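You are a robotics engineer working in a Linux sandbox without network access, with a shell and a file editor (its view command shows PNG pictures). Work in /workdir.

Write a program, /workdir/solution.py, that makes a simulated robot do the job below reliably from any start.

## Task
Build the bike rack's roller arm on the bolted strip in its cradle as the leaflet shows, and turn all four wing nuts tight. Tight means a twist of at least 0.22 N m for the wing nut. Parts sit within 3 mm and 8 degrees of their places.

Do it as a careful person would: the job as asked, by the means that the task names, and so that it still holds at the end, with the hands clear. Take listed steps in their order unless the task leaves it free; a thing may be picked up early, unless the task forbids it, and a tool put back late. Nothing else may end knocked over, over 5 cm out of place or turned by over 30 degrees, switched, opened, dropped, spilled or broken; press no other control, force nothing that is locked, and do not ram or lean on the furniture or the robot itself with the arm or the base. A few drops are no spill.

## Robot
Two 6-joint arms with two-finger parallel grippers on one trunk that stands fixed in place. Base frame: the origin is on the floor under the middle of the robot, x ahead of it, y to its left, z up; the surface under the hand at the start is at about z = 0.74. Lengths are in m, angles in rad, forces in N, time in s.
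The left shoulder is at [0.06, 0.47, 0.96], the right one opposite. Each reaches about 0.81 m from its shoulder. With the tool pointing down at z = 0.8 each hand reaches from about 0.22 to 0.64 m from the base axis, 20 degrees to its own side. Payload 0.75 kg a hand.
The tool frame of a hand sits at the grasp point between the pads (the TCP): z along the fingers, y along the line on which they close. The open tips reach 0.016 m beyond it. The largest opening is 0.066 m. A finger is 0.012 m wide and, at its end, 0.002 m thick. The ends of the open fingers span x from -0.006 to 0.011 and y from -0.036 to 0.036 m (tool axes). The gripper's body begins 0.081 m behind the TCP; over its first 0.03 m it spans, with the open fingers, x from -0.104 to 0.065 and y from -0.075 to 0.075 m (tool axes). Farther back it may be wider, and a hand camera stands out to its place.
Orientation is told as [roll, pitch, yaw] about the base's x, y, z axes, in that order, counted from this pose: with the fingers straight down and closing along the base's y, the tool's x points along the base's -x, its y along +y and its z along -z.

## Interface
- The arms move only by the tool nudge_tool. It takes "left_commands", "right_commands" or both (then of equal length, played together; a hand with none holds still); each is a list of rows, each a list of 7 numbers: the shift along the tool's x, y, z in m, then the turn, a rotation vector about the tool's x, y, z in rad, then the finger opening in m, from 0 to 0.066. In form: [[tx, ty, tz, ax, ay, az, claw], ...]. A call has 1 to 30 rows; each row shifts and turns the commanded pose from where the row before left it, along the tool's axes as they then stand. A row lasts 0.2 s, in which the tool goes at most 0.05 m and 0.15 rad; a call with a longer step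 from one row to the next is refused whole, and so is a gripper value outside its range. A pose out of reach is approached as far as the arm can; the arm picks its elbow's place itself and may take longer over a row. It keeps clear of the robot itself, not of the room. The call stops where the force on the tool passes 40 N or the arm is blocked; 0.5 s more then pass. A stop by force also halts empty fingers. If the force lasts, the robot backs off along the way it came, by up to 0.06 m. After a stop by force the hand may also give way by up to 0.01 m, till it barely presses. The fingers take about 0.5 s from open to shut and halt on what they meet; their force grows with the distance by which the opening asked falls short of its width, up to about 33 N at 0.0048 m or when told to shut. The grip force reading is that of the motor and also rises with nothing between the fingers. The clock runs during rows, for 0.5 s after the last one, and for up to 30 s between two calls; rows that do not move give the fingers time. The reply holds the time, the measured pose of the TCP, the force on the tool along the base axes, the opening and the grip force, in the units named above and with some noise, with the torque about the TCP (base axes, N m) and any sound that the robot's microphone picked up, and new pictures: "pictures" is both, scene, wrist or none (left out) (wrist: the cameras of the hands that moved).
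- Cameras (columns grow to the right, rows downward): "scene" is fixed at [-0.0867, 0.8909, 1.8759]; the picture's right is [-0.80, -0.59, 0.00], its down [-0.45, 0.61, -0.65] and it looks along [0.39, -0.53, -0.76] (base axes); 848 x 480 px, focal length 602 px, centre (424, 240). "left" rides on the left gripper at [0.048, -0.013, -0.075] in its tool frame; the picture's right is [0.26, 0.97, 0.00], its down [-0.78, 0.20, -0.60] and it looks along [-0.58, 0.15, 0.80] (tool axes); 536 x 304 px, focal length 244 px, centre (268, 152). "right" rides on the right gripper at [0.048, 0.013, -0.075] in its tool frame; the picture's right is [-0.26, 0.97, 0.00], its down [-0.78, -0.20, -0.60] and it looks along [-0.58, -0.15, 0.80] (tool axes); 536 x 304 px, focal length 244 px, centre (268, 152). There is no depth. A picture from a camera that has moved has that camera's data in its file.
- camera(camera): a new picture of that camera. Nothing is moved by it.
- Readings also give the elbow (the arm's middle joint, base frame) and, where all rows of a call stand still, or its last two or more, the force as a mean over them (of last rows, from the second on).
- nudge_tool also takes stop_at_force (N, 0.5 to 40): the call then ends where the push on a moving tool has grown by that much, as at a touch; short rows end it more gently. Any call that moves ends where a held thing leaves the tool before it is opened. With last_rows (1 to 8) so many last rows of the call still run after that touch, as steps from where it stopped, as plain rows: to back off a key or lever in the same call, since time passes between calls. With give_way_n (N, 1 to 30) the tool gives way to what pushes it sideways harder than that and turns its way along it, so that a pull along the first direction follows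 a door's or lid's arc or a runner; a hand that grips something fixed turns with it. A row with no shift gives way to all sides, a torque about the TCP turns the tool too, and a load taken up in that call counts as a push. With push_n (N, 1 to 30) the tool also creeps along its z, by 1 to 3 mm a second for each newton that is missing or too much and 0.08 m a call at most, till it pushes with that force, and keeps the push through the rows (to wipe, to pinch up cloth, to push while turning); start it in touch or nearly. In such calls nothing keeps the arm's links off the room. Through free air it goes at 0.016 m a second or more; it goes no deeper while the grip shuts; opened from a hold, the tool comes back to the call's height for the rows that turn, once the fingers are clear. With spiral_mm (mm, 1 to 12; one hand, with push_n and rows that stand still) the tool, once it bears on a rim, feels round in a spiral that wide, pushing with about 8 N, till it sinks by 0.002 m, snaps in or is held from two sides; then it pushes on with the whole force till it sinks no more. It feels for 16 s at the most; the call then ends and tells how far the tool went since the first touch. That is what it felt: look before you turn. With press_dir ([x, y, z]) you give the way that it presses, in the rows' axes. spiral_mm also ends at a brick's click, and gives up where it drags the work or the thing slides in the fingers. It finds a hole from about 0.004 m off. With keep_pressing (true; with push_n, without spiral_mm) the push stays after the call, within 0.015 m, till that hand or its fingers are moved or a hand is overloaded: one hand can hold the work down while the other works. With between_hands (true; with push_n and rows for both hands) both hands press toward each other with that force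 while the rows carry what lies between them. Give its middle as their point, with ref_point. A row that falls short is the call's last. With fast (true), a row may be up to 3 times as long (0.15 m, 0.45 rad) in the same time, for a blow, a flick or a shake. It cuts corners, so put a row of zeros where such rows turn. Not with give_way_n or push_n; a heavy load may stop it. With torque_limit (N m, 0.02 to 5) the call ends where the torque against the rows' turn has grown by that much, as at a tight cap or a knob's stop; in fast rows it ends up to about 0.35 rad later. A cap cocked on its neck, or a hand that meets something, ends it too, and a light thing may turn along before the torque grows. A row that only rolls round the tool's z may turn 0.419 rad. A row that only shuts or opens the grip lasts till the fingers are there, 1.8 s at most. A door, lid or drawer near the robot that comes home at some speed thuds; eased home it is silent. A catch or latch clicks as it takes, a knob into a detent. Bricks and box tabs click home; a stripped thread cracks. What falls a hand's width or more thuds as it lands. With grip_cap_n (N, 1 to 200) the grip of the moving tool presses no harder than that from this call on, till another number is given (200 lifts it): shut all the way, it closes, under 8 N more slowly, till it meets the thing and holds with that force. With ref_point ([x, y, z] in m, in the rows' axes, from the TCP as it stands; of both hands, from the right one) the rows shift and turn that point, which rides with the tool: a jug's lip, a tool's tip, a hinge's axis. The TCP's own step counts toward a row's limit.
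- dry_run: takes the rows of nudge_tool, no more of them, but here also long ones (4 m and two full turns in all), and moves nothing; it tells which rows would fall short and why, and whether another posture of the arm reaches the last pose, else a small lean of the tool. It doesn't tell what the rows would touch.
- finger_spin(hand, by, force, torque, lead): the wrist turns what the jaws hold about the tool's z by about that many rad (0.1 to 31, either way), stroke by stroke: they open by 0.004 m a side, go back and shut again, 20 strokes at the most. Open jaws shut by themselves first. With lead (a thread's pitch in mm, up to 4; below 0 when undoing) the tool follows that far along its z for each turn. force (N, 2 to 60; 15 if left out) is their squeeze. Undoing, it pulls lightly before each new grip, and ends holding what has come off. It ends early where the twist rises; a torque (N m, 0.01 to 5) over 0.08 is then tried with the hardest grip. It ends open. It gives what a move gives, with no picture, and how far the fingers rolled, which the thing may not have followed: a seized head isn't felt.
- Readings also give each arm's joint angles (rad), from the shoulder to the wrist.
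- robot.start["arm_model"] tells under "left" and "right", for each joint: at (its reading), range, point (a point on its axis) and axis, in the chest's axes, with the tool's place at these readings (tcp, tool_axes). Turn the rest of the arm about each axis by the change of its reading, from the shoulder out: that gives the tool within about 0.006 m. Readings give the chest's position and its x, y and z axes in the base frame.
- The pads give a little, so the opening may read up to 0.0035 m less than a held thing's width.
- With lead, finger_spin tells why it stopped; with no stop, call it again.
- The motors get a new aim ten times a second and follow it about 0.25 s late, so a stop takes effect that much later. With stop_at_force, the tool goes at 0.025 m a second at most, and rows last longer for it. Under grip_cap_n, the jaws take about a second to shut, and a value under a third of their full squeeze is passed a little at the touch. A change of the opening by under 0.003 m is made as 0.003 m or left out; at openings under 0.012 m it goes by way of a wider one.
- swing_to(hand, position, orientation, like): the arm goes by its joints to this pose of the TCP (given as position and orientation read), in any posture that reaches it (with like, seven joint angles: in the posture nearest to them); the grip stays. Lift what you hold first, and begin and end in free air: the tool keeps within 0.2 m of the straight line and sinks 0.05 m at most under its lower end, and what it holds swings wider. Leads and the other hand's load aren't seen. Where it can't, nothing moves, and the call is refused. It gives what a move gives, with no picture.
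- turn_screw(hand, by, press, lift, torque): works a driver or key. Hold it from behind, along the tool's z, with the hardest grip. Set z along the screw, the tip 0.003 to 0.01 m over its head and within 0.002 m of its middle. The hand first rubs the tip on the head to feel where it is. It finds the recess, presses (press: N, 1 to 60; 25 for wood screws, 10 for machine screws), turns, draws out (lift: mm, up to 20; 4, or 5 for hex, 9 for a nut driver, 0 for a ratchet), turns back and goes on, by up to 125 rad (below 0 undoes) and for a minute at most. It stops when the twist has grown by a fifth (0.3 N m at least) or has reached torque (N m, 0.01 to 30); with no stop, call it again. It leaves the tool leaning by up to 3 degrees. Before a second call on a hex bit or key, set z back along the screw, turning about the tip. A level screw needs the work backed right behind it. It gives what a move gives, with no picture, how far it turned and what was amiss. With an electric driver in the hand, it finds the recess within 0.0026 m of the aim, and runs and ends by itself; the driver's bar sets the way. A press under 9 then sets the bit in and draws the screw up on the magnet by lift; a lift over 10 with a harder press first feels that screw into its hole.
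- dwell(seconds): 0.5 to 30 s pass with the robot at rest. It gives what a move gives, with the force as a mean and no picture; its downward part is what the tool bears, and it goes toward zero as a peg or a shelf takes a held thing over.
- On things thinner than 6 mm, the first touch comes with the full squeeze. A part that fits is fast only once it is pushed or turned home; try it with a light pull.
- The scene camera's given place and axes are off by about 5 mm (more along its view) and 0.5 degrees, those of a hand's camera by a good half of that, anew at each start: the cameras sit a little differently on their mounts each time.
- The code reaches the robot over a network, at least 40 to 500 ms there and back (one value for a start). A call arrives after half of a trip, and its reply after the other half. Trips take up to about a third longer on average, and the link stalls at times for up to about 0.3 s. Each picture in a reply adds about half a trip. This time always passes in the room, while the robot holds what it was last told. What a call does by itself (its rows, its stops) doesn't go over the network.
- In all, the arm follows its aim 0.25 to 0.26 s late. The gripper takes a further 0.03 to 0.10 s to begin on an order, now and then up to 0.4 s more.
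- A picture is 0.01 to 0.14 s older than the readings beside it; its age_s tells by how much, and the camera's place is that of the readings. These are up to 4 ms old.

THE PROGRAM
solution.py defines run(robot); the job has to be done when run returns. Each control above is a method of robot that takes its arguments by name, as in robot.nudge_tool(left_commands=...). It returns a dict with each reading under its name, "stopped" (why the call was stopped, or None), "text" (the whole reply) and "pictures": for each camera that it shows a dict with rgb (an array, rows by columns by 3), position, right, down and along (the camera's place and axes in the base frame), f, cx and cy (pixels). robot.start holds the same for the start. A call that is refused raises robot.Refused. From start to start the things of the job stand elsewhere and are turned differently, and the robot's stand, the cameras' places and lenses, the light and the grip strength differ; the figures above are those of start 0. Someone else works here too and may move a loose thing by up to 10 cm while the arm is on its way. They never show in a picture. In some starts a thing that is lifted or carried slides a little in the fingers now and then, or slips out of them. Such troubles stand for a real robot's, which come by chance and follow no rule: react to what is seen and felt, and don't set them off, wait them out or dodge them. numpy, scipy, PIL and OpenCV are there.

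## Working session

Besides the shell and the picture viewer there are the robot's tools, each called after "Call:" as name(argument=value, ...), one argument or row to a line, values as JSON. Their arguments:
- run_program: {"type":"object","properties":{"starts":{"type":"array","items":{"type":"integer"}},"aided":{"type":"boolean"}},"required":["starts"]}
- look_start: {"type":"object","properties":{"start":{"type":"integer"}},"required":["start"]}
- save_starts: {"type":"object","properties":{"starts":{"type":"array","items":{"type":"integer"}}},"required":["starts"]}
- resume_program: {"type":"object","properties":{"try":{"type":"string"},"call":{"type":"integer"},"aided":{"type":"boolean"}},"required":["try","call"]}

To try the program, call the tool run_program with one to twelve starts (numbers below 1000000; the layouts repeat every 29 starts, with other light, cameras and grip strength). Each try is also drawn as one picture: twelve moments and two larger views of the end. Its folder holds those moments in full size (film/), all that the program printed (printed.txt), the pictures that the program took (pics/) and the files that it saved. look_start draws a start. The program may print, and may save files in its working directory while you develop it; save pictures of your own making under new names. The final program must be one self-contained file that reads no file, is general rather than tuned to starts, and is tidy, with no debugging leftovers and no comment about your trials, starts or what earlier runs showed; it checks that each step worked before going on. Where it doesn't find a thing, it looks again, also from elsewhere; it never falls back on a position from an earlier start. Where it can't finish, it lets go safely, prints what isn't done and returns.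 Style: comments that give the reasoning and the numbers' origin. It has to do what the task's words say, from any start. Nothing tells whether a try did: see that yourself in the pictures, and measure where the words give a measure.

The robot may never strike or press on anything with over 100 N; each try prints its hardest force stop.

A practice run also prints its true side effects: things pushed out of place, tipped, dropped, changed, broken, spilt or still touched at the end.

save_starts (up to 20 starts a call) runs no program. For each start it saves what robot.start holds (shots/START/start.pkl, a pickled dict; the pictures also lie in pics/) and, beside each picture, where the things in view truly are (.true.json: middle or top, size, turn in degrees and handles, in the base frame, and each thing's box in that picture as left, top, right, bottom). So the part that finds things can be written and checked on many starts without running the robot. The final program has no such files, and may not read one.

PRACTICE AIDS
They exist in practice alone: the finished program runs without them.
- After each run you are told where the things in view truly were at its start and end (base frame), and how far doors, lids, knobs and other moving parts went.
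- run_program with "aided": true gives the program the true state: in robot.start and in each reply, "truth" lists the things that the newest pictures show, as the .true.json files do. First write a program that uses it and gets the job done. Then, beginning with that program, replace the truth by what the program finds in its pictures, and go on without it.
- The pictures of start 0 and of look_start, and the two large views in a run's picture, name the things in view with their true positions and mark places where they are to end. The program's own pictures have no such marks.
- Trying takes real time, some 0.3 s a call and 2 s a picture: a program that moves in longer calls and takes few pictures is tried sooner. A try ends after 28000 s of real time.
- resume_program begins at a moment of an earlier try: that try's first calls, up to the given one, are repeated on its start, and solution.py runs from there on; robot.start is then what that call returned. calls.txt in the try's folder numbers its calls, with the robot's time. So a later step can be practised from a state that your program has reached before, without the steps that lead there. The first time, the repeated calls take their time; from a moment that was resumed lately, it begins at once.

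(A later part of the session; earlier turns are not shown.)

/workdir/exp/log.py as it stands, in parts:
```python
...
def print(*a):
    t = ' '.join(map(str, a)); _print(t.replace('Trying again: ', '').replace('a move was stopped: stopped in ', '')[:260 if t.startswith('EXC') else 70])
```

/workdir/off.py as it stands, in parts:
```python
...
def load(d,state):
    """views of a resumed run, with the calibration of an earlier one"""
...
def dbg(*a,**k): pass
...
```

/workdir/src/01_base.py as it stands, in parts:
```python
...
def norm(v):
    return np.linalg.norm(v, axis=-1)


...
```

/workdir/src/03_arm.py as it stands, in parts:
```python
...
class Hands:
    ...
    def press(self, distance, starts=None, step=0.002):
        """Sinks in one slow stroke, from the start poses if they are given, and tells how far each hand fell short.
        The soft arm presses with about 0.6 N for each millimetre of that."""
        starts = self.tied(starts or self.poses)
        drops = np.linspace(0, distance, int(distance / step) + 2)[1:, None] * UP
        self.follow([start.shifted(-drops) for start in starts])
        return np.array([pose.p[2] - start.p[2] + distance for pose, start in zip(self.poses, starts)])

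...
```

View /workdir/pics/v.png

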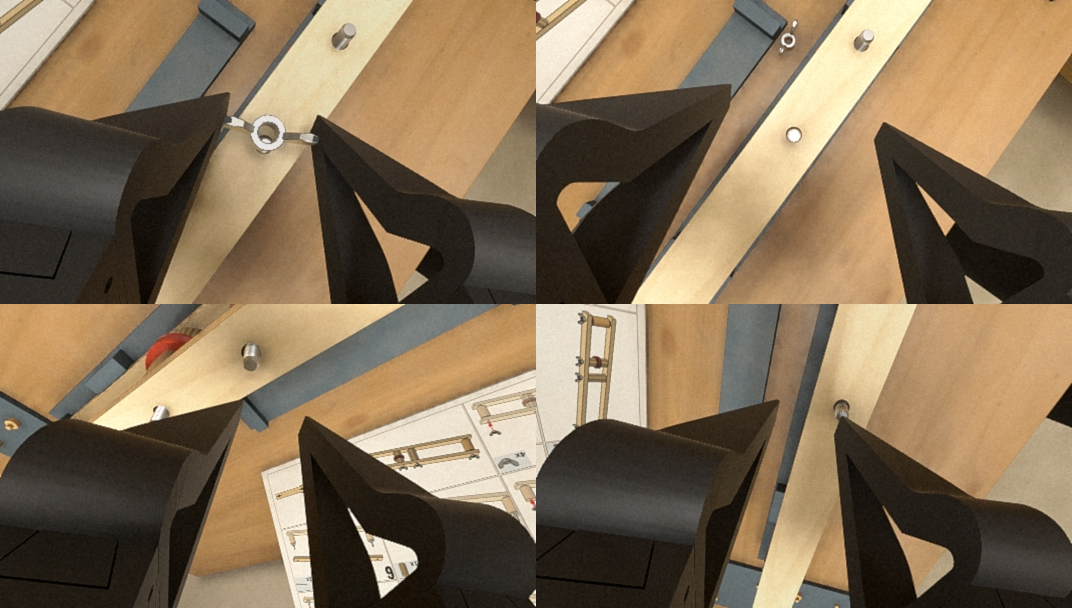

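```bash
cd /workdir && python3 - <<'E'
import pickle,numpy as np
R=pickle.load(open('/tmp/press.pkl','rb'))
print('run call depth off tilt | trueoff truez truetilt next')
for r in sorted(R,key=lambda r:r[2]):
    if 3.5<r[2]<6.6: print(r[0],r[1],'%.1f %.1f %.2f | %.1f %.0f %s'%r[2:8],r[8])
print(np.histogram([r[2] for r in R],np.arange(-2,11))[0])
E
grep -n "def nut_score" -A22 src/10_find.py; grep -n "SURE_NUT" src/*.py; cat src/07_parts.py | sed -n 1,104p
```

```text
run call depth off tilt | trueoff truez truetilt next
030_start12 765 3.5 3.6 0.18 | 3.0 893 11 pressed
031_start20 958 3.6 1.1 0.12 | 1.0 890 8 pressed
031_start26 1038 3.7 2.2 0.24 | 3.2 891 15 pressed
031_start26 1366 3.7 1.3 0.01 | 2.0 894 3 pressed
033_start39 703 3.8 0.9 0.13 | 2.1 890 8 pressed
040_start67 953 3.9 2.6 0.02 | 3.2 894 1 pressed
040_start63 550 3.9 2.2 0.01 | 0.5 889 6 pressed
033_start36 978 3.9 0.3 0.02 | 1.0 889 2 pressed
040_start58 1062 4.0 3.2 0.04 | 1.4 888 2 pressed
040_start67 955 4.0 2.4 0.01 | 3.2 894 2 bolt
031_start26 832 4.1 0.3 0.01 | 3.2 891 1 pressed
040_start69 1379 4.1 0.7 0.17 | 1.0 889 8 pressed
031_start22 1054 4.2 1.4 0.01 | 1.0 888 1 bolt
031_start22 1334 4.2 1.2 0.02 | 1.4 887 0 bolt
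040_start67 965 4.2 2.9 0.00 | 4.2 894 4 pressed
031_start22 1332 4.3 1.2 0.01 | 1.4 887 0 pressed
031_start22 1040 4.3 1.5 0.00 | 1.4 887 0 pressed
031_start22 1042 4.4 1.3 0.01 | 1.4 887 0 bolt
031_start22 1052 4.4 1.9 0.02 | 1.0 887 0 pressed
040_start67 488 4.5 1.5 0.06 | 0.5 889 4 pressed
031_start22 1344 4.6 1.0 0.01 | 1.4 887 0 nut
030_start13 519 4.6 0.2 0.00 | 0.5 887 0 nut
031_start22 1064 4.6 1.4 0.01 | 1.0 887 0 nut
030_start16 1048 4.6 0.9 0.02 | 1.4 887 0 nut
031_start20 528 4.7 0.8 0.02 | 0.5 887 0 nut
040_start64 533 4.8 0.7 0.03 | 0.5 887 0 nut
033_start36 749 4.9 0.6 0.03 | 1.8 887 0 nut
040_start58 1064 4.9 2.3 0.03 | 1.4 888 1 nut
037_start36 168 4.9 0.8 0.03 | 1.1 888 1 nut
030_start13 1449 4.9 1.8 0.04 | 1.0 888 1 nut
033_start33 1040 5.0 2.1 0.01 | 1.4 888 1 nut
040_start64 1172 5.0 0.4 0.05 | 1.0 887 0 nut
033_start33 571 5.1 1.7 0.02 | 1.1 887 0 nut
030_start12 1003 5.1 0.4 0.12 | 0.0 889 8 nut
030_start13 1076 5.2 0.6 0.09 | 0.0 889 6 nut
040_start58 1322 5.2 0.6 0.02 | 1.0 887 0 nut
030_start19 938 5.3 1.2 0.02 | 1.0 887 0 nut
031_start24 511 5.3 1.0 0.02 | 1.1 887 0 nut
031_start24 1107 5.3 1.7 0.03 | 1.0 887 0 nut
038_start37 124 5.3 0.5 0.01 | 0.5 888 1 nut
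033_start29 798 5.3 2.1 0.02 | 1.1 888 1 nut
040_start67 967 5.3 3.6 0.02 | 4.5 894 4 nut
040_start69 612 5.3 0.6 0.02 | 0.5 887 0 nut
040_start62 702 5.5 0.5 0.02 | 1.5 887 0 nut
040_start60 976 5.5 0.6 0.02 | 1.4 887 0 nut
040_start66 844 5.5 0.6 0.04 | 0.5 887 1 nut
040_start64 931 5.5 0.5 0.01 | 1.0 887 0 nut
040_start59 736 5.5 1.4 0.01 | 1.1 887 0 nut
031_start26 1368 5.6 2.6 0.10 | 3.0 893 7 nut
031_start24 1360 5.6 2.0 0.02 | 1.0 887 0 nut
037_start36 646 5.7 1.2 0.02 | 1.0 887 0 nut
031_start25 1210 5.7 2.4 0.13 | 1.0 890 9 nut
030_start15 1240 5.7 1.9 0.03 | 0.0 889 6 nut
040_start62 490 5.7 0.9 0.02 | 0.5 887 0 nut
040_start60 509 5.7 0.9 0.03 | 1.1 887 0 nut
040_start62 930 5.7 1.7 0.00 | 1.4 887 0 nut
030_start18 1024 5.7 1.0 0.01 | 1.0 888 0 nut
040_start66 1406 5.7 0.2 0.01 | 1.4 887 0 nut
038_start37 403 5.7 0.8 0.13 | 1.4 889 5 nut
033_start37 653 5.7 0.7 0.02 | 0.5 888 0 nut
040_start62 1157 5.8 1.1 0.02 | 1.4 888 1 nut
040_start69 856 5.8 1.1 0.04 | 0.5 888 1 nut
033_start37 1011 5.8 0.5 0.03 | 1.1 887 0 nut
031_start23 525 5.9 1.5 0.04 | 1.1 888 1 nut
030_start14 533 5.9 1.4 0.01 | 0.5 887 0 nut
031_start23 1257 5.9 0.9 0.02 | 1.0 887 0 nut
031_start20 1165 5.9 0.3 0.01 | 1.0 887 0 nut
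030_start15 792 5.9 0.7 0.02 | 0.5 887 0 nut
030_start14 1040 5.9 0.2 0.01 | 1.4 887 0 nut
031_start20 960 6.0 1.8 0.01 | 0.0 888 2 nut
040_start67 490 6.0 2.8 0.04 | 0.5 888 1 nut
040_start63 1262 6.0 1.2 0.02 | 1.4 887 0 nut
033_start36 615 6.0 1.8 0.04 | 1.1 887 0 nut
033_start36 980 6.0 0.4 0.04 | 1.0 887 0 nut
030_start15 562 6.1 1.5 0.03 | 1.5 889 5 nut
040_start66 621 6.1 1.3 0.00 | 1.1 887 0 nut
040_start69 1115 6.1 1.9 0.02 | 1.4 888 1 nut
039_start39 499 6.1 1.1 0.02 | 1.0 887 0 nut
030_start16 713 6.2 1.0 0.02 | 1.1 887 0 nut
038_start37 296 6.2 1.3 0.01 | 1.1 887 0 nut
030_start16 480 6.2 3.1 0.03 | 1.1 888 1 nut
040_start63 1016 6.2 1.5 0.13 | 2.0 889 8 nut
031_start21 1322 6.3 1.6 0.06 | 1.6 887 0 nut
031_start21 532 6.3 1.7 0.02 | 1.1 888 1 nut
030_start18 1313 6.3 0.3 0.03 | 1.0 887 0 nut
040_start67 712 6.3 0.9 0.02 | 2.5 887 0 nut
037_start36 293 6.4 1.1 0.01 | 2.5 887 0 nut
033_start39 705 6.4 2.0 0.05 | 1.1 888 0 nut
030_start14 1336 6.4 1.2 0.01 | 0.0 887 0 nut
031_start23 767 6.4 1.3 0.03 | 1.1 887 0 nut
040_start63 552 6.4 2.7 0.03 | 1.5 888 1 nut
031_start20 732 6.4 0.5 0.03 | 1.1 887 0 nut
033_start29 1130 6.5 1.1 0.01 | 1.0 887 0 nut
031_start22 807 6.5 0.7 0.02 | 1.5 887 0 nut
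031_start26 589 6.6 1.1 0.03 | 1.8 887 0 nut
[ 2  4 11  6  6 11 22 40 39 24 10  2]
32:def nut_score(fit, views):
33-    """How surely a fit on the top strip shows a nut: mostly 0.65 to 0.9 for a nut, and under 0.5 for the bare bolt."""
34-    inside = fit.pose.out(INTERIORS[NUT])
35-    return fit.share + 0.3 * np.mean([sample(evidence(view, NUT).astype(np.float32), view.project(inside)).mean() for view in views])
36-
37-
38-def usual_turns(kind):
39-    """The axes with which a part is mostly met."""
40-    if kind is NUT:
41-        # Upright or on its head; on a wing's edge; on the side of its hub and one wing; on its hub and both wing tips, also over an edge.
42-        return [yaw @ about(1, tilt) for yaw in YAWS[:6] for tilt in (0, np.pi)] + [
43-            yaw @ about(1, tilt) @ about(2, roll) for yaw in YAWS
44-            for tilt, roll in ((0.8, np.pi / 2), (np.pi / 2, -0.33), (np.pi / 2, 0.33), (2.04, 0), (2.4, 0))]
45-    # On its end; on its side or rim; leaning on a peg or on an edge.
46-    leaning = [yaw @ about(1, 0.35) for yaw in YAWS[::2] if kind in (SHORT, PULLEY, WASHER)]
47-    return [YAWS[0]] + [yaw @ about(0, np.pi / 2) for yaw in YAWS[:6]] + leaning
48-
49-
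50-# Against a peg or across an edge, a nut may lie in any way.
51-ODD_TURNS = [yaw @ about(1, tilt) @ about(2, roll) for tilt in (0.45, 0.95, 1.5, 2.1, 2.7) for roll in (-0.8, 0, 0.8, np.pi / 2) for yaw in YAWS]
52-
53-
54-class Search:
src/10_find.py:29:SURE_NUT = 0.64         # a bare bolt with a loose nut against it scores up to 0.6
src/11_work.py:406:            if best > SURE_NUT:
src/11_work.py:418:            seated, place = score > SURE_NUT, np.r_[pose.p[:2], place[2]]


# ---------------------------------------------------------------- the parts

class Kind:
    """A kind of part, with its hole along z and its origin in the middle. `width` is what the fingers span.
    The sizes are those measured in close pictures; `bevel` is what its rounded edges take off the visible length."""

    def __init__(self, name, width, length, sides=24, bevel=0.0006, shape=None):
        self.name, self.width, self.length, self.sides = name, width, length, sides
        end = length / 2 - bevel
        self.shape = shape or Shape([prism(width / 2, -end, end, sides)],
                                    [((0, 0, way * length / 2), 0.0043, way) for way in (1, -1)], 0.003)
        self.skin = np.vstack([solid.skin(0.008) for solid in self.shape.solids])


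WING = np.array([(7.0, -8.8), (10.7, -8.7), (19.5, 1.7), (19.0, 8.2), (15.7, 10.2), (11.3, 8.0), (6.7, -1.0)]) / 1000
NUT = Kind("wing nut", 0.039, 0.022, sides=2, shape=Shape(
    [prism(0.0078, -0.011, -0.0016)] + [Solid([[x, way * y, z] for y, z in WING for x in (-0.0015, 0.0015)]) for way in (1, -1)],
    [((0, 0, -0.011), 0.0042, -1), ((0, 0, -0.0016), 0.0042, 1)], 0.0015))
NUT_FOOT = np.array([0, 0, -NUT.length / 2])
WASHER = Kind("washer", 0.024, 0.005)
ROLLER = Kind("roller", 0.035, 0.06)
PULLEY = Kind("pulley", 0.05, 0.014)
SHORT = Kind("short spacer", 0.0353, 0.028, sides=8, bevel=0.0003)
LONG = Kind("long spacer", 0.0353, 0.071, sides=8, bevel=0.0003)

BOLT_TIP = BOLT_TOP + 0.003             # a part first touches the bolt's rounded end here
STRIP_SEEN = np.outer(STRIP / 2 + [0.0004, 0.0004, 0], (-1, 1))      # the bright wood seems a little larger than it is


def strip_shape(origin, within=np.inf):
    """The top strip, with its origin this far along it."""
    return Shape([box(STRIP_SEEN[0], STRIP_SEEN[1] - origin, STRIP_SEEN[2])],
                 [((0, y - origin, way * STRIP[2] / 2), 0.0043, way) for y in BOLT_Y for way in (1, -1)], 0.004, within)


STRIP_SHAPE = strip_shape(0)
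# Each hand deals with its own end of the top strip, as a part whose origin is in the end hole.
STRIP_ENDS = {index: Kind("top strip", STRIP[0], STRIP[2], shape=strip_shape(BOLT_Y[index], 0.16)) for index in (0, 3)}


def bolt_solid(foot, y=0.0):
    """A bolt with its chamfered end; the origin is the top of its full width."""
    ring = heading(np.arange(24) * np.pi / 12)
    return Solid(np.vstack([radius * ring + (0, y, z) for radius, z in ((0.0039, foot), (0.0039, 0), (0.0031, 0.0016))]))


def bolt_site(index, strip_top):
    """One bolt with the strip that it stands out of."""
    foot = strip_top - BOLT_TOP
    strip = box(STRIP_SEEN[0], STRIP_SEEN[1] - BOLT_Y[index], (foot - STRIP[2], foot))
    bolts = [bolt_solid(foot, y - BOLT_Y[index]) for y in BOLT_Y]
    return Shape([strip] + bolts, [((0, y - BOLT_Y[index], foot), 0.0048, 1) for y in BOLT_Y],
                 [0.005] + [0.002 if k == index else 0.005 for k in range(4)], within=0.19)


BUILT_TOP = STRIP_TOP + LONG.length + STRIP[2]          # the top strip's upper face, once it is on
BOLT_SITES = [[bolt_site(index, top) for index in range(4)] for top in (STRIP_TOP, BUILT_TOP)]
BOLT_FACE = np.vstack([radius * heading(np.arange(12) * np.pi / 6) for radius in (0.001, 0.0022)]) + 0.0016 * UP
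BOLT_ENDS = [Shape([bolt_solid(top - BOLT_TOP)], spacing=0.0015, within=0.02) for top in (STRIP_TOP, BUILT_TOP)]


def fixture_shape(fixture, kinds):
    return [box(*np.c_[centre - half, centre + half]) for owner, kind, centre, half in BLOCKS if owner == fixture and kind in kinds]


def board_shape(bare, collared):
    """A board with a 6 mm peg at all but one of its eight places. Those for flat parts stand on a collar."""
    solids = fixture_shape(LEFT_BOARD, ["plate"])
    for k, at in enumerate((x, y) for x in (-0.105, -0.035, 0.035, 0.105) for y in (-0.033, 0.033)):
        foot = BOARD_TOP + COLLAR * (k in collared)
        solids += [prism(0.003, foot, foot + 0.006, 12, at)] * (k != bare)
        solids += [prism(0.0075, BOARD_TOP, foot, 12, at)] if k in collared else []
    return Shape(solids, spacing=0.006)


COLLAR = 0.008
BOLTED_SHAPE = Shape(fixture_shape(CRADLE, ["strip"]) + [prism(0.004, STRIP_TOP, BOLT_TIP, 12, (0, y)) for y in BOLT_Y], spacing=0.006)
CRADLE_SHAPE = Shape(fixture_shape(CRADLE, ["plate", "stop"]), spacing=0.006)
REST_SHAPE = Shape(fixture_shape(SPARE, ["stop"]), spacing=0.006)
BOARD_SHAPES = [board_shape(bare=5, collared=(2, 3)), board_shape(bare=6, collared=(2, 3, 4))]
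# The leaflet is an A3 sheet on a tent-shaped stand; its origin is under the middle of its lower edge.
LEAFLET_SHAPE = Shape([Solid([[x, y, z] for x, z in ((0, TABLE), (0.135, 1.0), (0.2, TABLE)) for y in (-0.21, 0.21)])], spacing=0.008)
# The plate that carries the arms, and the arms' turrets.
STAND_SHAPE = Shape([box((-0.3, 0.195), (-0.62, 0.62), (0.7, 0.84))] + [prism(0.09, 0.84, 1.0, 12, (0.06, y)) for y in (-0.47, 0.47)], spacing=1)
HAND_BULK = Shape([box((-0.11, 0.07), (-0.08, 0.08), (-0.24, 0.02))], spacing=1)

# What goes on which bolt, step by step as the leaflet shows.
STACKING = [[(WASHER, 0), (WASHER, 3), (SHORT, 2)],
            [(ROLLER, 0), (ROLLER, 3), (PULLEY, 2)],
            [(WASHER, 0), (WASHER, 3), (SHORT, 2)],
            [(LONG, 1)]]


class Part(Body):
    def __init__(self, kind, pose):
        super().__init__(kind.shape, pose)
        self.kind = kind
        self.score, self.views = 1.0, []        # how well it was recognised, and in which views
        self.failures = 0                       # a cost for what has gone wrong with it
        self.turns = 0.0                        # of a nut on a bolt: how far it has been turned
        self.dragged = np.zeros(3)              # the way in which it was last dragged
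        self.stops = 0                          # how often it has been put down on its way
```

```bash
cd /workdir && python3 - <<'E'
import pickle,numpy as np
R=pickle.load(open('/tmp/press.pkl','rb'))
for r in sorted(R,key=lambda r:r[4]):
    if r[4]>0.16 or r[2]>7.9: print(r[0],r[1],'%.1f %.1f %.2f | %.1f %.0f %s'%r[2:8],r[8])
E
cat > t108.py <<'E'
# accepted far-off nut fits
from off import *
for d in sorted(glob.glob('runs/03[013789]*')+glob.glob('runs/040*')):
    D,S=pickle.load(open(d+'/dbg.pkl','rb'))
    for c,t,a,k in D:
        if t=='nut' and 'was' in k:
            off=norm((k['now'][1]-k['was'][1])[:2])
            if off>0.005 and k['score']>0.58: print(d[5:],c,a,'score %.2f share %.2f off %.1f'%(k['score'],k['share'],1e3*off))
E
python3 t108.py
```

```text
040_start59 965 8.4 0.5 0.01 | 1.0 887 0 nut
031_start25 733 8.0 0.8 0.01 | 0.5 887 0 nut
031_start28 687 8.1 0.4 0.01 | 0.5 887 0 nut
031_start26 1074 8.2 2.7 0.01 | 1.0 887 0 nut
030_start13 747 8.1 1.0 0.01 | 1.1 888 1 nut
039_start39 332 8.1 1.0 0.01 | 1.0 887 0 nut
031_start26 1064 11.9 2.4 0.02 | 1.0 887 0 bolt
033_start32 759 8.4 0.7 0.02 | 1.8 887 0 nut
030_start19 1293 7.9 1.8 0.02 | 1.0 887 0 nut
030_start16 1297 9.4 1.1 0.02 | 1.4 887 0 nut
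040_start66 1116 8.4 0.8 0.02 | 1.4 887 0 nut
030_start15 1018 8.0 0.9 0.03 | 0.0 887 0 nut
030_start14 773 1.8 3.9 0.17 | 4.0 893 11 bolt
040_start69 1379 4.1 0.7 0.17 | 1.0 889 8 pressed
031_start28 1236 2.7 2.7 0.18 | 2.2 892 12 pressed
030_start12 765 3.5 3.6 0.18 | 3.0 893 11 pressed
040_start69 844 1.3 3.9 0.19 | 4.0 893 10 bolt
031_start26 1040 9.6 2.2 0.20 | 1.0 888 1 bolt
030_start12 549 3.1 2.4 0.23 | 3.0 891 14 pressed
031_start26 1038 3.7 2.2 0.24 | 3.2 891 15 pressed
030_start14 761 1.3 4.6 0.25 | 5.0 892 14 bolt
031_start26 821 3.4 3.9 0.27 | 3.4 892 17 bolt
040_start67 941 8.6 0.2 0.28 | 1.4 887 21 bolt
031_start21 1064 0.9 4.6 0.30 | 5.0 892 18 bolt
030_start12 1137 [1, 2] score 0.62 share 0.37 off 5.1
030_start12 1580 [0, 1] score 0.76 share 0.52 off 8.2
030_start19 1150 [1, 1] score 0.77 share 0.58 off 5.0
030_start19 1544 [0, 1] score 0.75 share 0.52 off 10.8
033_start39 821 [3, 1] score 0.71 share 0.47 off 12.5
040_start67 972 [1, 1] score 0.69 share 0.46 off 18.0
```

```bash
cd /workdir && cp -r src bak/src_1510 && cat src/01_base.py src/02_solid.py src/04_view.py
```

```text
"""Builds the bike rack's roller arm on the bolted strip and tightens its four wing nuts."""
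import contextlib
import functools

import cv2
import numpy as np
from scipy.optimize import least_squares, minimize
from scipy.spatial import ConvexHull
from scipy.spatial.transform import Rotation

UP = np.array([0.0, 0.0, 1.0])
TOOL_DOWN = np.diag([-1.0, 1.0, -1.0])      # the tool's axes at zero roll, pitch and yaw
OPEN = 0.066
EMPTY = 0.0008                              # shut fingers read less than this with nothing between them


class Trouble(Exception):
    """A step did not work; the text says what was seen or felt."""


# ---------------------------------------------------------------- geometry

def norm(v):
    return np.linalg.norm(v, axis=-1)


def unit(v):
    v = np.asarray(v, float)
    return v / (norm(v)[..., None] + 1e-12)


def dot(a, b):
    return (np.asarray(a) * b).sum(-1)


def angle_between(a, b):
    return np.arccos(np.clip(dot(unit(a), unit(b)), -1, 1))


def wrap(angle, period=2 * np.pi):
    return (angle + period / 2) % period - period / 2


def heading(angle):
    """The level unit vector(s) at this angle from the base's x."""
    angle = np.asarray(angle, float)
    return np.stack([np.cos(angle), np.sin(angle), 0 * angle], -1)


def turn(vector):
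    """Rotation matrices from rotation vectors."""
    vector = np.array(vector, float)
    return Rotation.from_rotvec(vector.reshape(-1, 3)).as_matrix().reshape(vector.shape + (3,))


def turn_vector(matrix):
    return Rotation.from_matrix(matrix.reshape(-1, 3, 3)).as_rotvec().reshape(matrix.shape[:-1])


def about(axis, angle):
    """Rotation matrices about the x (0), y (1) or z (2) axis."""
    angle = np.asarray(angle, float)
    i, j = (axis + 1) % 3, (axis + 2) % 3
    m = np.zeros(angle.shape + (3, 3))
    m[..., axis, axis] = 1
    m[..., i, i] = m[..., j, j] = np.cos(angle)
    m[..., j, i] = np.sin(angle)
    m[..., i, j] = -np.sin(angle)
    return m


def axes(z, y):
    """Right-handed axes with this z, and y as near to the given one as can be."""
    z = unit(z)
    x = unit(np.cross(y, z))
    return np.stack(np.broadcast_arrays(x, np.cross(z, x), z), -1)


def apply(matrix, vector):
    return (matrix @ np.asarray(vector, float)[..., None])[..., 0]


class Pose:
    """A place p and axes R (columns); both may carry leading array dimensions."""

    def __init__(self, p=(0.0, 0.0, 0.0), R=np.eye(3)):
        self.p, self.R = np.array(p, float), np.array(R, float)

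    def __matmul__(self, other):
        return Pose(self.p + apply(self.R, other.p), self.R @ other.R)

    def __getitem__(self, index):
        shape = np.broadcast_shapes(self.p.shape[:-1], self.R.shape[:-2])
        return Pose(np.broadcast_to(self.p, shape + (3,))[index], np.broadcast_to(self.R, shape + (3, 3))[index])

    def inv(self):
        back = np.swapaxes(self.R, -1, -2)
        return Pose(-apply(back, self.p), back)

    def out(self, points):
        """Points given in this pose's axes, told in the parent's."""
        points = np.asarray(points, float)
        return points @ np.swapaxes(self.R, -1, -2) + (self.p[..., None, :] if self.p.ndim > 1 else self.p)

    def into(self, points):
        return (np.asarray(points, float) - self.p) @ self.R

    def shifted(self, shift):
        return Pose(self.p + shift, self.R)

    def turned(self, vector, pivot=None):
        """Turned by a rotation vector of the parent's axes about a point (its own place if none)."""
        pivot = self.p if pivot is None else np.asarray(pivot, float)
        matrix = turn(vector)
        return Pose(pivot + apply(matrix, self.p - pivot), matrix @ self.R)

    def toward(self, other, share):
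        share = np.asarray(share, float)[..., None]
        return Pose(self.p + share * (other.p - self.p), turn(share * turn_vector(other.R @ self.R.T)) @ self.R)

    @property
    def z(self):
        return self.R[..., 2]


# ---------------------------------------------------------------- shapes

class Solid:
    """A convex body: its faces' planes (outward normal and offset) and its edges."""

    def __init__(self, corners):
        self.corners = np.array(corners, float)
        hull = ConvexHull(self.corners)
        self.planes, face = np.unique(np.round(hull.equations, 6) + 0.0, axis=0, return_inverse=True)
        face = face.ravel()
        own, skipped = np.nonzero(face[:, None] < face[hull.neighbors])
        self.edges = self.corners[np.c_[hull.simplices[own, (skipped + 1) % 3], hull.simplices[own, (skipped + 2) % 3]]]
        self.edge_normals = self.planes[np.c_[face[own], face[hull.neighbors[own, skipped]]], :3]

    def gap(self, points):
        """The distance of points from the body (a little too small off its edges; below 0 inside)."""
        return (points @ self.planes[:, :3].T + self.planes[:, 3]).max(-1)

    def hides(self, eye, points):
        """Whether the body lies between the eye and each point."""
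        start = self.planes[:, :3] @ eye + self.planes[:, 3]
        closing = (eye - points) @ self.planes[:, :3].T
        share = start / np.where(closing == 0, 1e-12, closing)
        return np.where(closing >= 0, share, 0).max(1) < np.where(closing < 0, share, 1).min(1).clip(None, 1)

    def along_edges(self, spacing):
        """Points along all edges, with each one's edge."""
        counts = np.maximum(np.round(norm(self.edges[:, 1] - self.edges[:, 0]) / spacing), 1).astype(int)
        edge = np.repeat(np.arange(len(counts)), counts)
        share = np.concatenate([(np.arange(n) + 0.5) / n for n in counts])[:, None]
        return self.edges[edge, 0] * (1 - share) + self.edges[edge, 1] * share, edge

    def skin(self, spacing):
        """Points all over the surface."""
        low, high = self.corners.min(0), self.corners.max(0)
        grid = np.stack(np.meshgrid(*[np.linspace(a, b, int((b - a) / spacing) + 2) for a, b in zip(low, high)]), -1).reshape(-1, 3)
        depth = grid @ self.planes[:, :3].T + self.planes[:, 3]
        on_faces = grid - depth.max(1, keepdims=True) * self.planes[depth.argmax(1), :3]
        on_faces = on_faces[(np.abs(depth.max(1)) < spacing / 2) & (self.gap(on_faces) < 1e-5)]
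        points = np.vstack([self.corners, self.along_edges(spacing)[0], on_faces])
        return points[np.unique(np.round(points / (0.7 * spacing)), axis=0, return_index=True)[1]]




def box(x, y, z):
    """A box from its three ranges."""
    return Solid([[a, b, c] for a in x for b in y for c in z])


def prism(radius, foot, top, sides=24, at=(0.0, 0.0)):
    """An upright prism. With many sides it stands for a cylinder; otherwise `radius` is that of its flats."""
    ring = heading((np.arange(sides) + 0.5) * 2 * np.pi / sides) * radius / np.cos(np.pi / sides) ** (1 if sides < 12 else 0.5)
    return Solid(np.vstack([ring + [*at, foot], ring + [*at, top]]))


class Shape:
    """Convex solids, and the mouths of holes (middle, radius, +1 facing up or -1 down), with points on all their edges."""

    def __init__(self, solids, holes=(), spacing=0.002, within=np.inf):
        self.solids, rows = list(solids), []
        for solid, step in zip(solids, np.broadcast_to(spacing, len(solids))):
            points, edge = solid.along_edges(step)
            rows.append(np.dstack([points, unit(solid.edges[edge, 1] - solid.edges[edge, 0]),
                                   solid.edge_normals[edge, 0], solid.edge_normals[edge, 1]]))
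        ring = heading(np.arange(16) * np.pi / 8)
        for middle, radius, facing in holes:
            rows.append(np.dstack([middle + radius * ring, np.cross(UP, ring)] + 2 * [0 * ring + facing * UP]))
        rows = np.vstack(rows)
        self.points, self.along, self.normal_a, self.normal_b = np.moveaxis(rows[norm(rows[..., 0]) < within], -1, 0)
        cosine = dot(self.normal_a, self.normal_b)
        self.hole = cosine > 0.9999
        self.sharp = self.hole | (cosine < 0.5)
        self.corners = np.vstack([solid.corners for solid in self.solids])
        self.radius = norm(self.corners).max()

    def contour(self, eye):
        """The edge points that show from an eye: outlines, and sharp edges between two faces in view."""
        sight = unit(eye - self.points)
        a, b = dot(sight, self.normal_a), dot(sight, self.normal_b)
        shown = np.flatnonzero(((a > 0) != (b > 0)) | (self.sharp & (np.minimum(a, b) > 0.15)))
        if len(self.solids) > 1:
            lifted = self.points[shown] + 0.0002 * (self.normal_a + self.normal_b)[shown]
            shown = shown[~np.any([solid.hides(eye, lifted) for solid in self.solids], 0)]
        return shown


class Body:
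    """A shape at a pose."""

    def __init__(self, shape, pose):
        self.shape, self.pose = shape, pose

    def hides(self, eye, points):
        eye, points = self.pose.into(eye), self.pose.into(points)
        ray = unit(points - eye)
        if len(points) == 0 or norm(np.cross(ray, eye)).min() > self.shape.radius:
            return np.zeros(len(points), bool)
        return np.any([solid.hides(eye, points) for solid in self.shape.solids], 0)

    def gap(self, points, cap):
        """Distances of points from the body, up to a cap."""
        gap = np.full(len(points), float(cap))
        corners = self.pose.out(self.shape.corners)
        near = np.flatnonzero(points[:, 2] < corners[:, 2].max() + cap)
        near = near[((points[near] > corners.min(0) - cap) & (points[near] < corners.max(0) + cap)).all(1)]
        local = self.pose.into(points[near])
        for solid in self.shape.solids if len(near) else ():
            gap[near] = np.minimum(gap[near], solid.gap(local))
        return gap


# ---------------------------------------------------------------- pictures

def finger_hulls(width):
    """Two convex bodies for each finger (blade and knuckle) in the tool's axes, as the hand camera shows them."""
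    blade = [[0.008, 0.0, 0.016], [-0.0016, 0.0, 0.016], [0.008, 0.0028, 0.016], [-0.0016, 0.0028, 0.016],
             [0.019, 0.006, -0.04], [0.019, 0.028, -0.04], [0.019, 0.009, -0.07], [0.019, 0.028, -0.07],
             [-0.033, 0.009, -0.07], [-0.033, 0.03, -0.07]]
    ring = np.arange(12) * np.pi / 6
    knuckle = [[0.0145 + 0.0122 * np.cos(a), y, -0.05 + 0.0122 * np.sin(a)] for a in ring for y in (0.007, 0.033)]
    knuckle += [[0.018, 0.007, -0.08], [0.018, 0.033, -0.08]]
    return [(np.array(body) + [0, width / 2, 0]) * [1, side, 1] for side in (1, -1) for body in (blade, knuckle)]


def fingertip_lines(width):
    """Points on the three straight edges that outline each fingertip in the hand camera (tool axes, measured
    in pictures), with the outward normals and the edges' directions."""
    near, far = np.array([0.008, width / 2, 0.0157]), np.array([-0.0016, width / 2, 0.0157])
    lines = [(near, far - near, (0.2, 0.8), [0, -0.5, 1]),
             (far, [-0.36, 0.1, -1], (0.002, 0.02), [-1, -1, 0]),
             (near + [0, 0.0028, 0], [0.2, 0.446, -1], (0.002, 0.015), [1, 1, 0])]
    rows = np.array([[start + share * np.array(way), normal, unit(way)]
                     for start, way, span, normal in lines for share in np.linspace(*span, 8)])
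    return np.moveaxis(np.vstack([rows, rows * [1, -1, 1]]), 1, 0)


def sample(image, uv, outside=0.0):
    """An image's values between its pixels."""
    uv = np.asarray(uv, np.float32)
    flat = uv.reshape(-1, 2)
    rows = -(-len(flat) // 1024)
    grid = np.full((max(rows, 1) * 1024, 2), -9, np.float32)
    grid[:len(flat)] = np.clip(flat, -9, 9999)
    got = cv2.remap(image, grid.reshape(-1, 1024, 2), None, cv2.INTER_LINEAR,
                    borderMode=cv2.BORDER_CONSTANT, borderValue=(outside,) * 4)
    return got.reshape((-1,) + image.shape[2:])[:len(flat)].reshape(uv.shape[:-1] + image.shape[2:])


def blur(image, sigma):
    return cv2.GaussianBlur(image.astype(np.float32), (0, 0), sigma)


def ramp(x, low, high):
    return np.clip((x - low) / (high - low), 0, 1)


def grown(mask, pixels):
    size = 2 * pixels + 1
    return cv2.dilate(mask.astype(np.uint8), cv2.getStructuringElement(cv2.MORPH_ELLIPSE, (size, size))) > 0


class View:
    """A hand camera's picture with the arm's readings beside it."""

    def __init__(self, arm, picture):
        self.arm, self.width = arm, arm.width
        self.q = arm.inverse(camera_pose(picture) @ arm.mount.inv())
        self.rgb = np.asarray(picture["rgb"])[..., :3]
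        self.f = picture["f"]
        self.centre = np.array([picture["cx"], picture["cy"]]) - 0.5
        self.play = np.zeros(6)         # this picture's own small turn and shift of the tool (joint play)
        self.update()
        self.free = self.fingerless()
        self.smooth = blur(self.rgb, 0.7)
        self.blue, self.green, self.light = self.tints()

    def update(self):
        self.tool = self.arm.true_pose(self.q).turned(self.play[:3]).shifted(self.play[3:])
        self.camera = self.tool @ self.arm.true_mount()

    def project(self, points, camera=None):
        local = (camera or self.camera).into(points)
        return self.centre + self.f * local[..., :2] / np.maximum(local[..., 2:], 1e-4)

    def rays(self, uv):
        uv = np.asarray(uv, float)
        return np.concatenate([(uv - self.centre) / self.f, np.ones(uv.shape[:-1] + (1,))], -1) @ self.camera.R.T

    def at_height(self, uv, z):
        ray = self.rays(uv)
        return self.camera.p + ray * (z - self.camera.p[2]) / np.minimum(ray[..., 2:], -1e-3)

    def outline(self, points):
        """The mask of a convex body."""
        mask = np.zeros(self.rgb.shape[:2], np.uint8)
        points = np.asarray(points)
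        points = points[self.camera.into(points)[:, 2] > 0.004]
        if len(points) > 2:
            hull = cv2.convexHull(np.round(np.clip(self.project(points), -9e3, 9e3) * 8).astype(np.int32))
            cv2.fillConvexPoly(mask, hull, 1, cv2.LINE_8, 3)
        return mask > 0

    def covers(self, body):
        return np.any([self.outline(body.pose.out(solid.corners)) for solid in body.shape.solids], 0)

    def fingerless(self):
        """1 where no finger can be in the way; the margin covers the camera's play on its mount."""
        fingers = np.any([self.outline(self.tool.out(hull)) for hull in finger_hulls(self.width)], 0)
        dark = blur(self.rgb[..., 1], 1.0) < 0.45 * np.median(self.rgb[..., 1][~fingers])
        return (~grown(grown(fingers, 2) | (grown(fingers, 12) & dark), 2)).astype(np.float32)

    def tints(self):
        """Log colour ratios against the table's wood, which takes out exposure and colour cast."""
        log = np.log(blur(self.rgb, 0.8) + 3)
        blue, green, light = log[..., 2] - log[..., 0], log[..., 1] - log[..., 0], log[..., 1]
        wood = (self.free > 0) & (blue > -1.3) & (blue < -0.45) & (green > -0.5) & (light > 3.5)
        if wood.sum() < 200:
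            wood = self.free > 0
        wood &= blue < np.percentile(blue[wood], 25) + 0.15
        blue, green, light = (x - np.median(x[wood]) for x in (blue, green, light))
        # Along the table's own grain and shading, green rises by 0.42 of blue.
        return blue, green - 0.42 * blue, light

    def slate(self):
        return ramp(self.blue, 0.45, 0.75) * ramp(-self.light, -0.35, -0.15)

    def pale(self):
        return ramp(self.light, 0.22, 0.4) * ramp(self.blue, 0.14, 0.27) * ramp(-self.blue, -0.72, -0.6)


def look(arm):
    """A picture with the arm at rest."""
    arm.send(arm.still(1), pictures="wrist")
    return View(arm, arm.reply["pictures"][arm.side])
```

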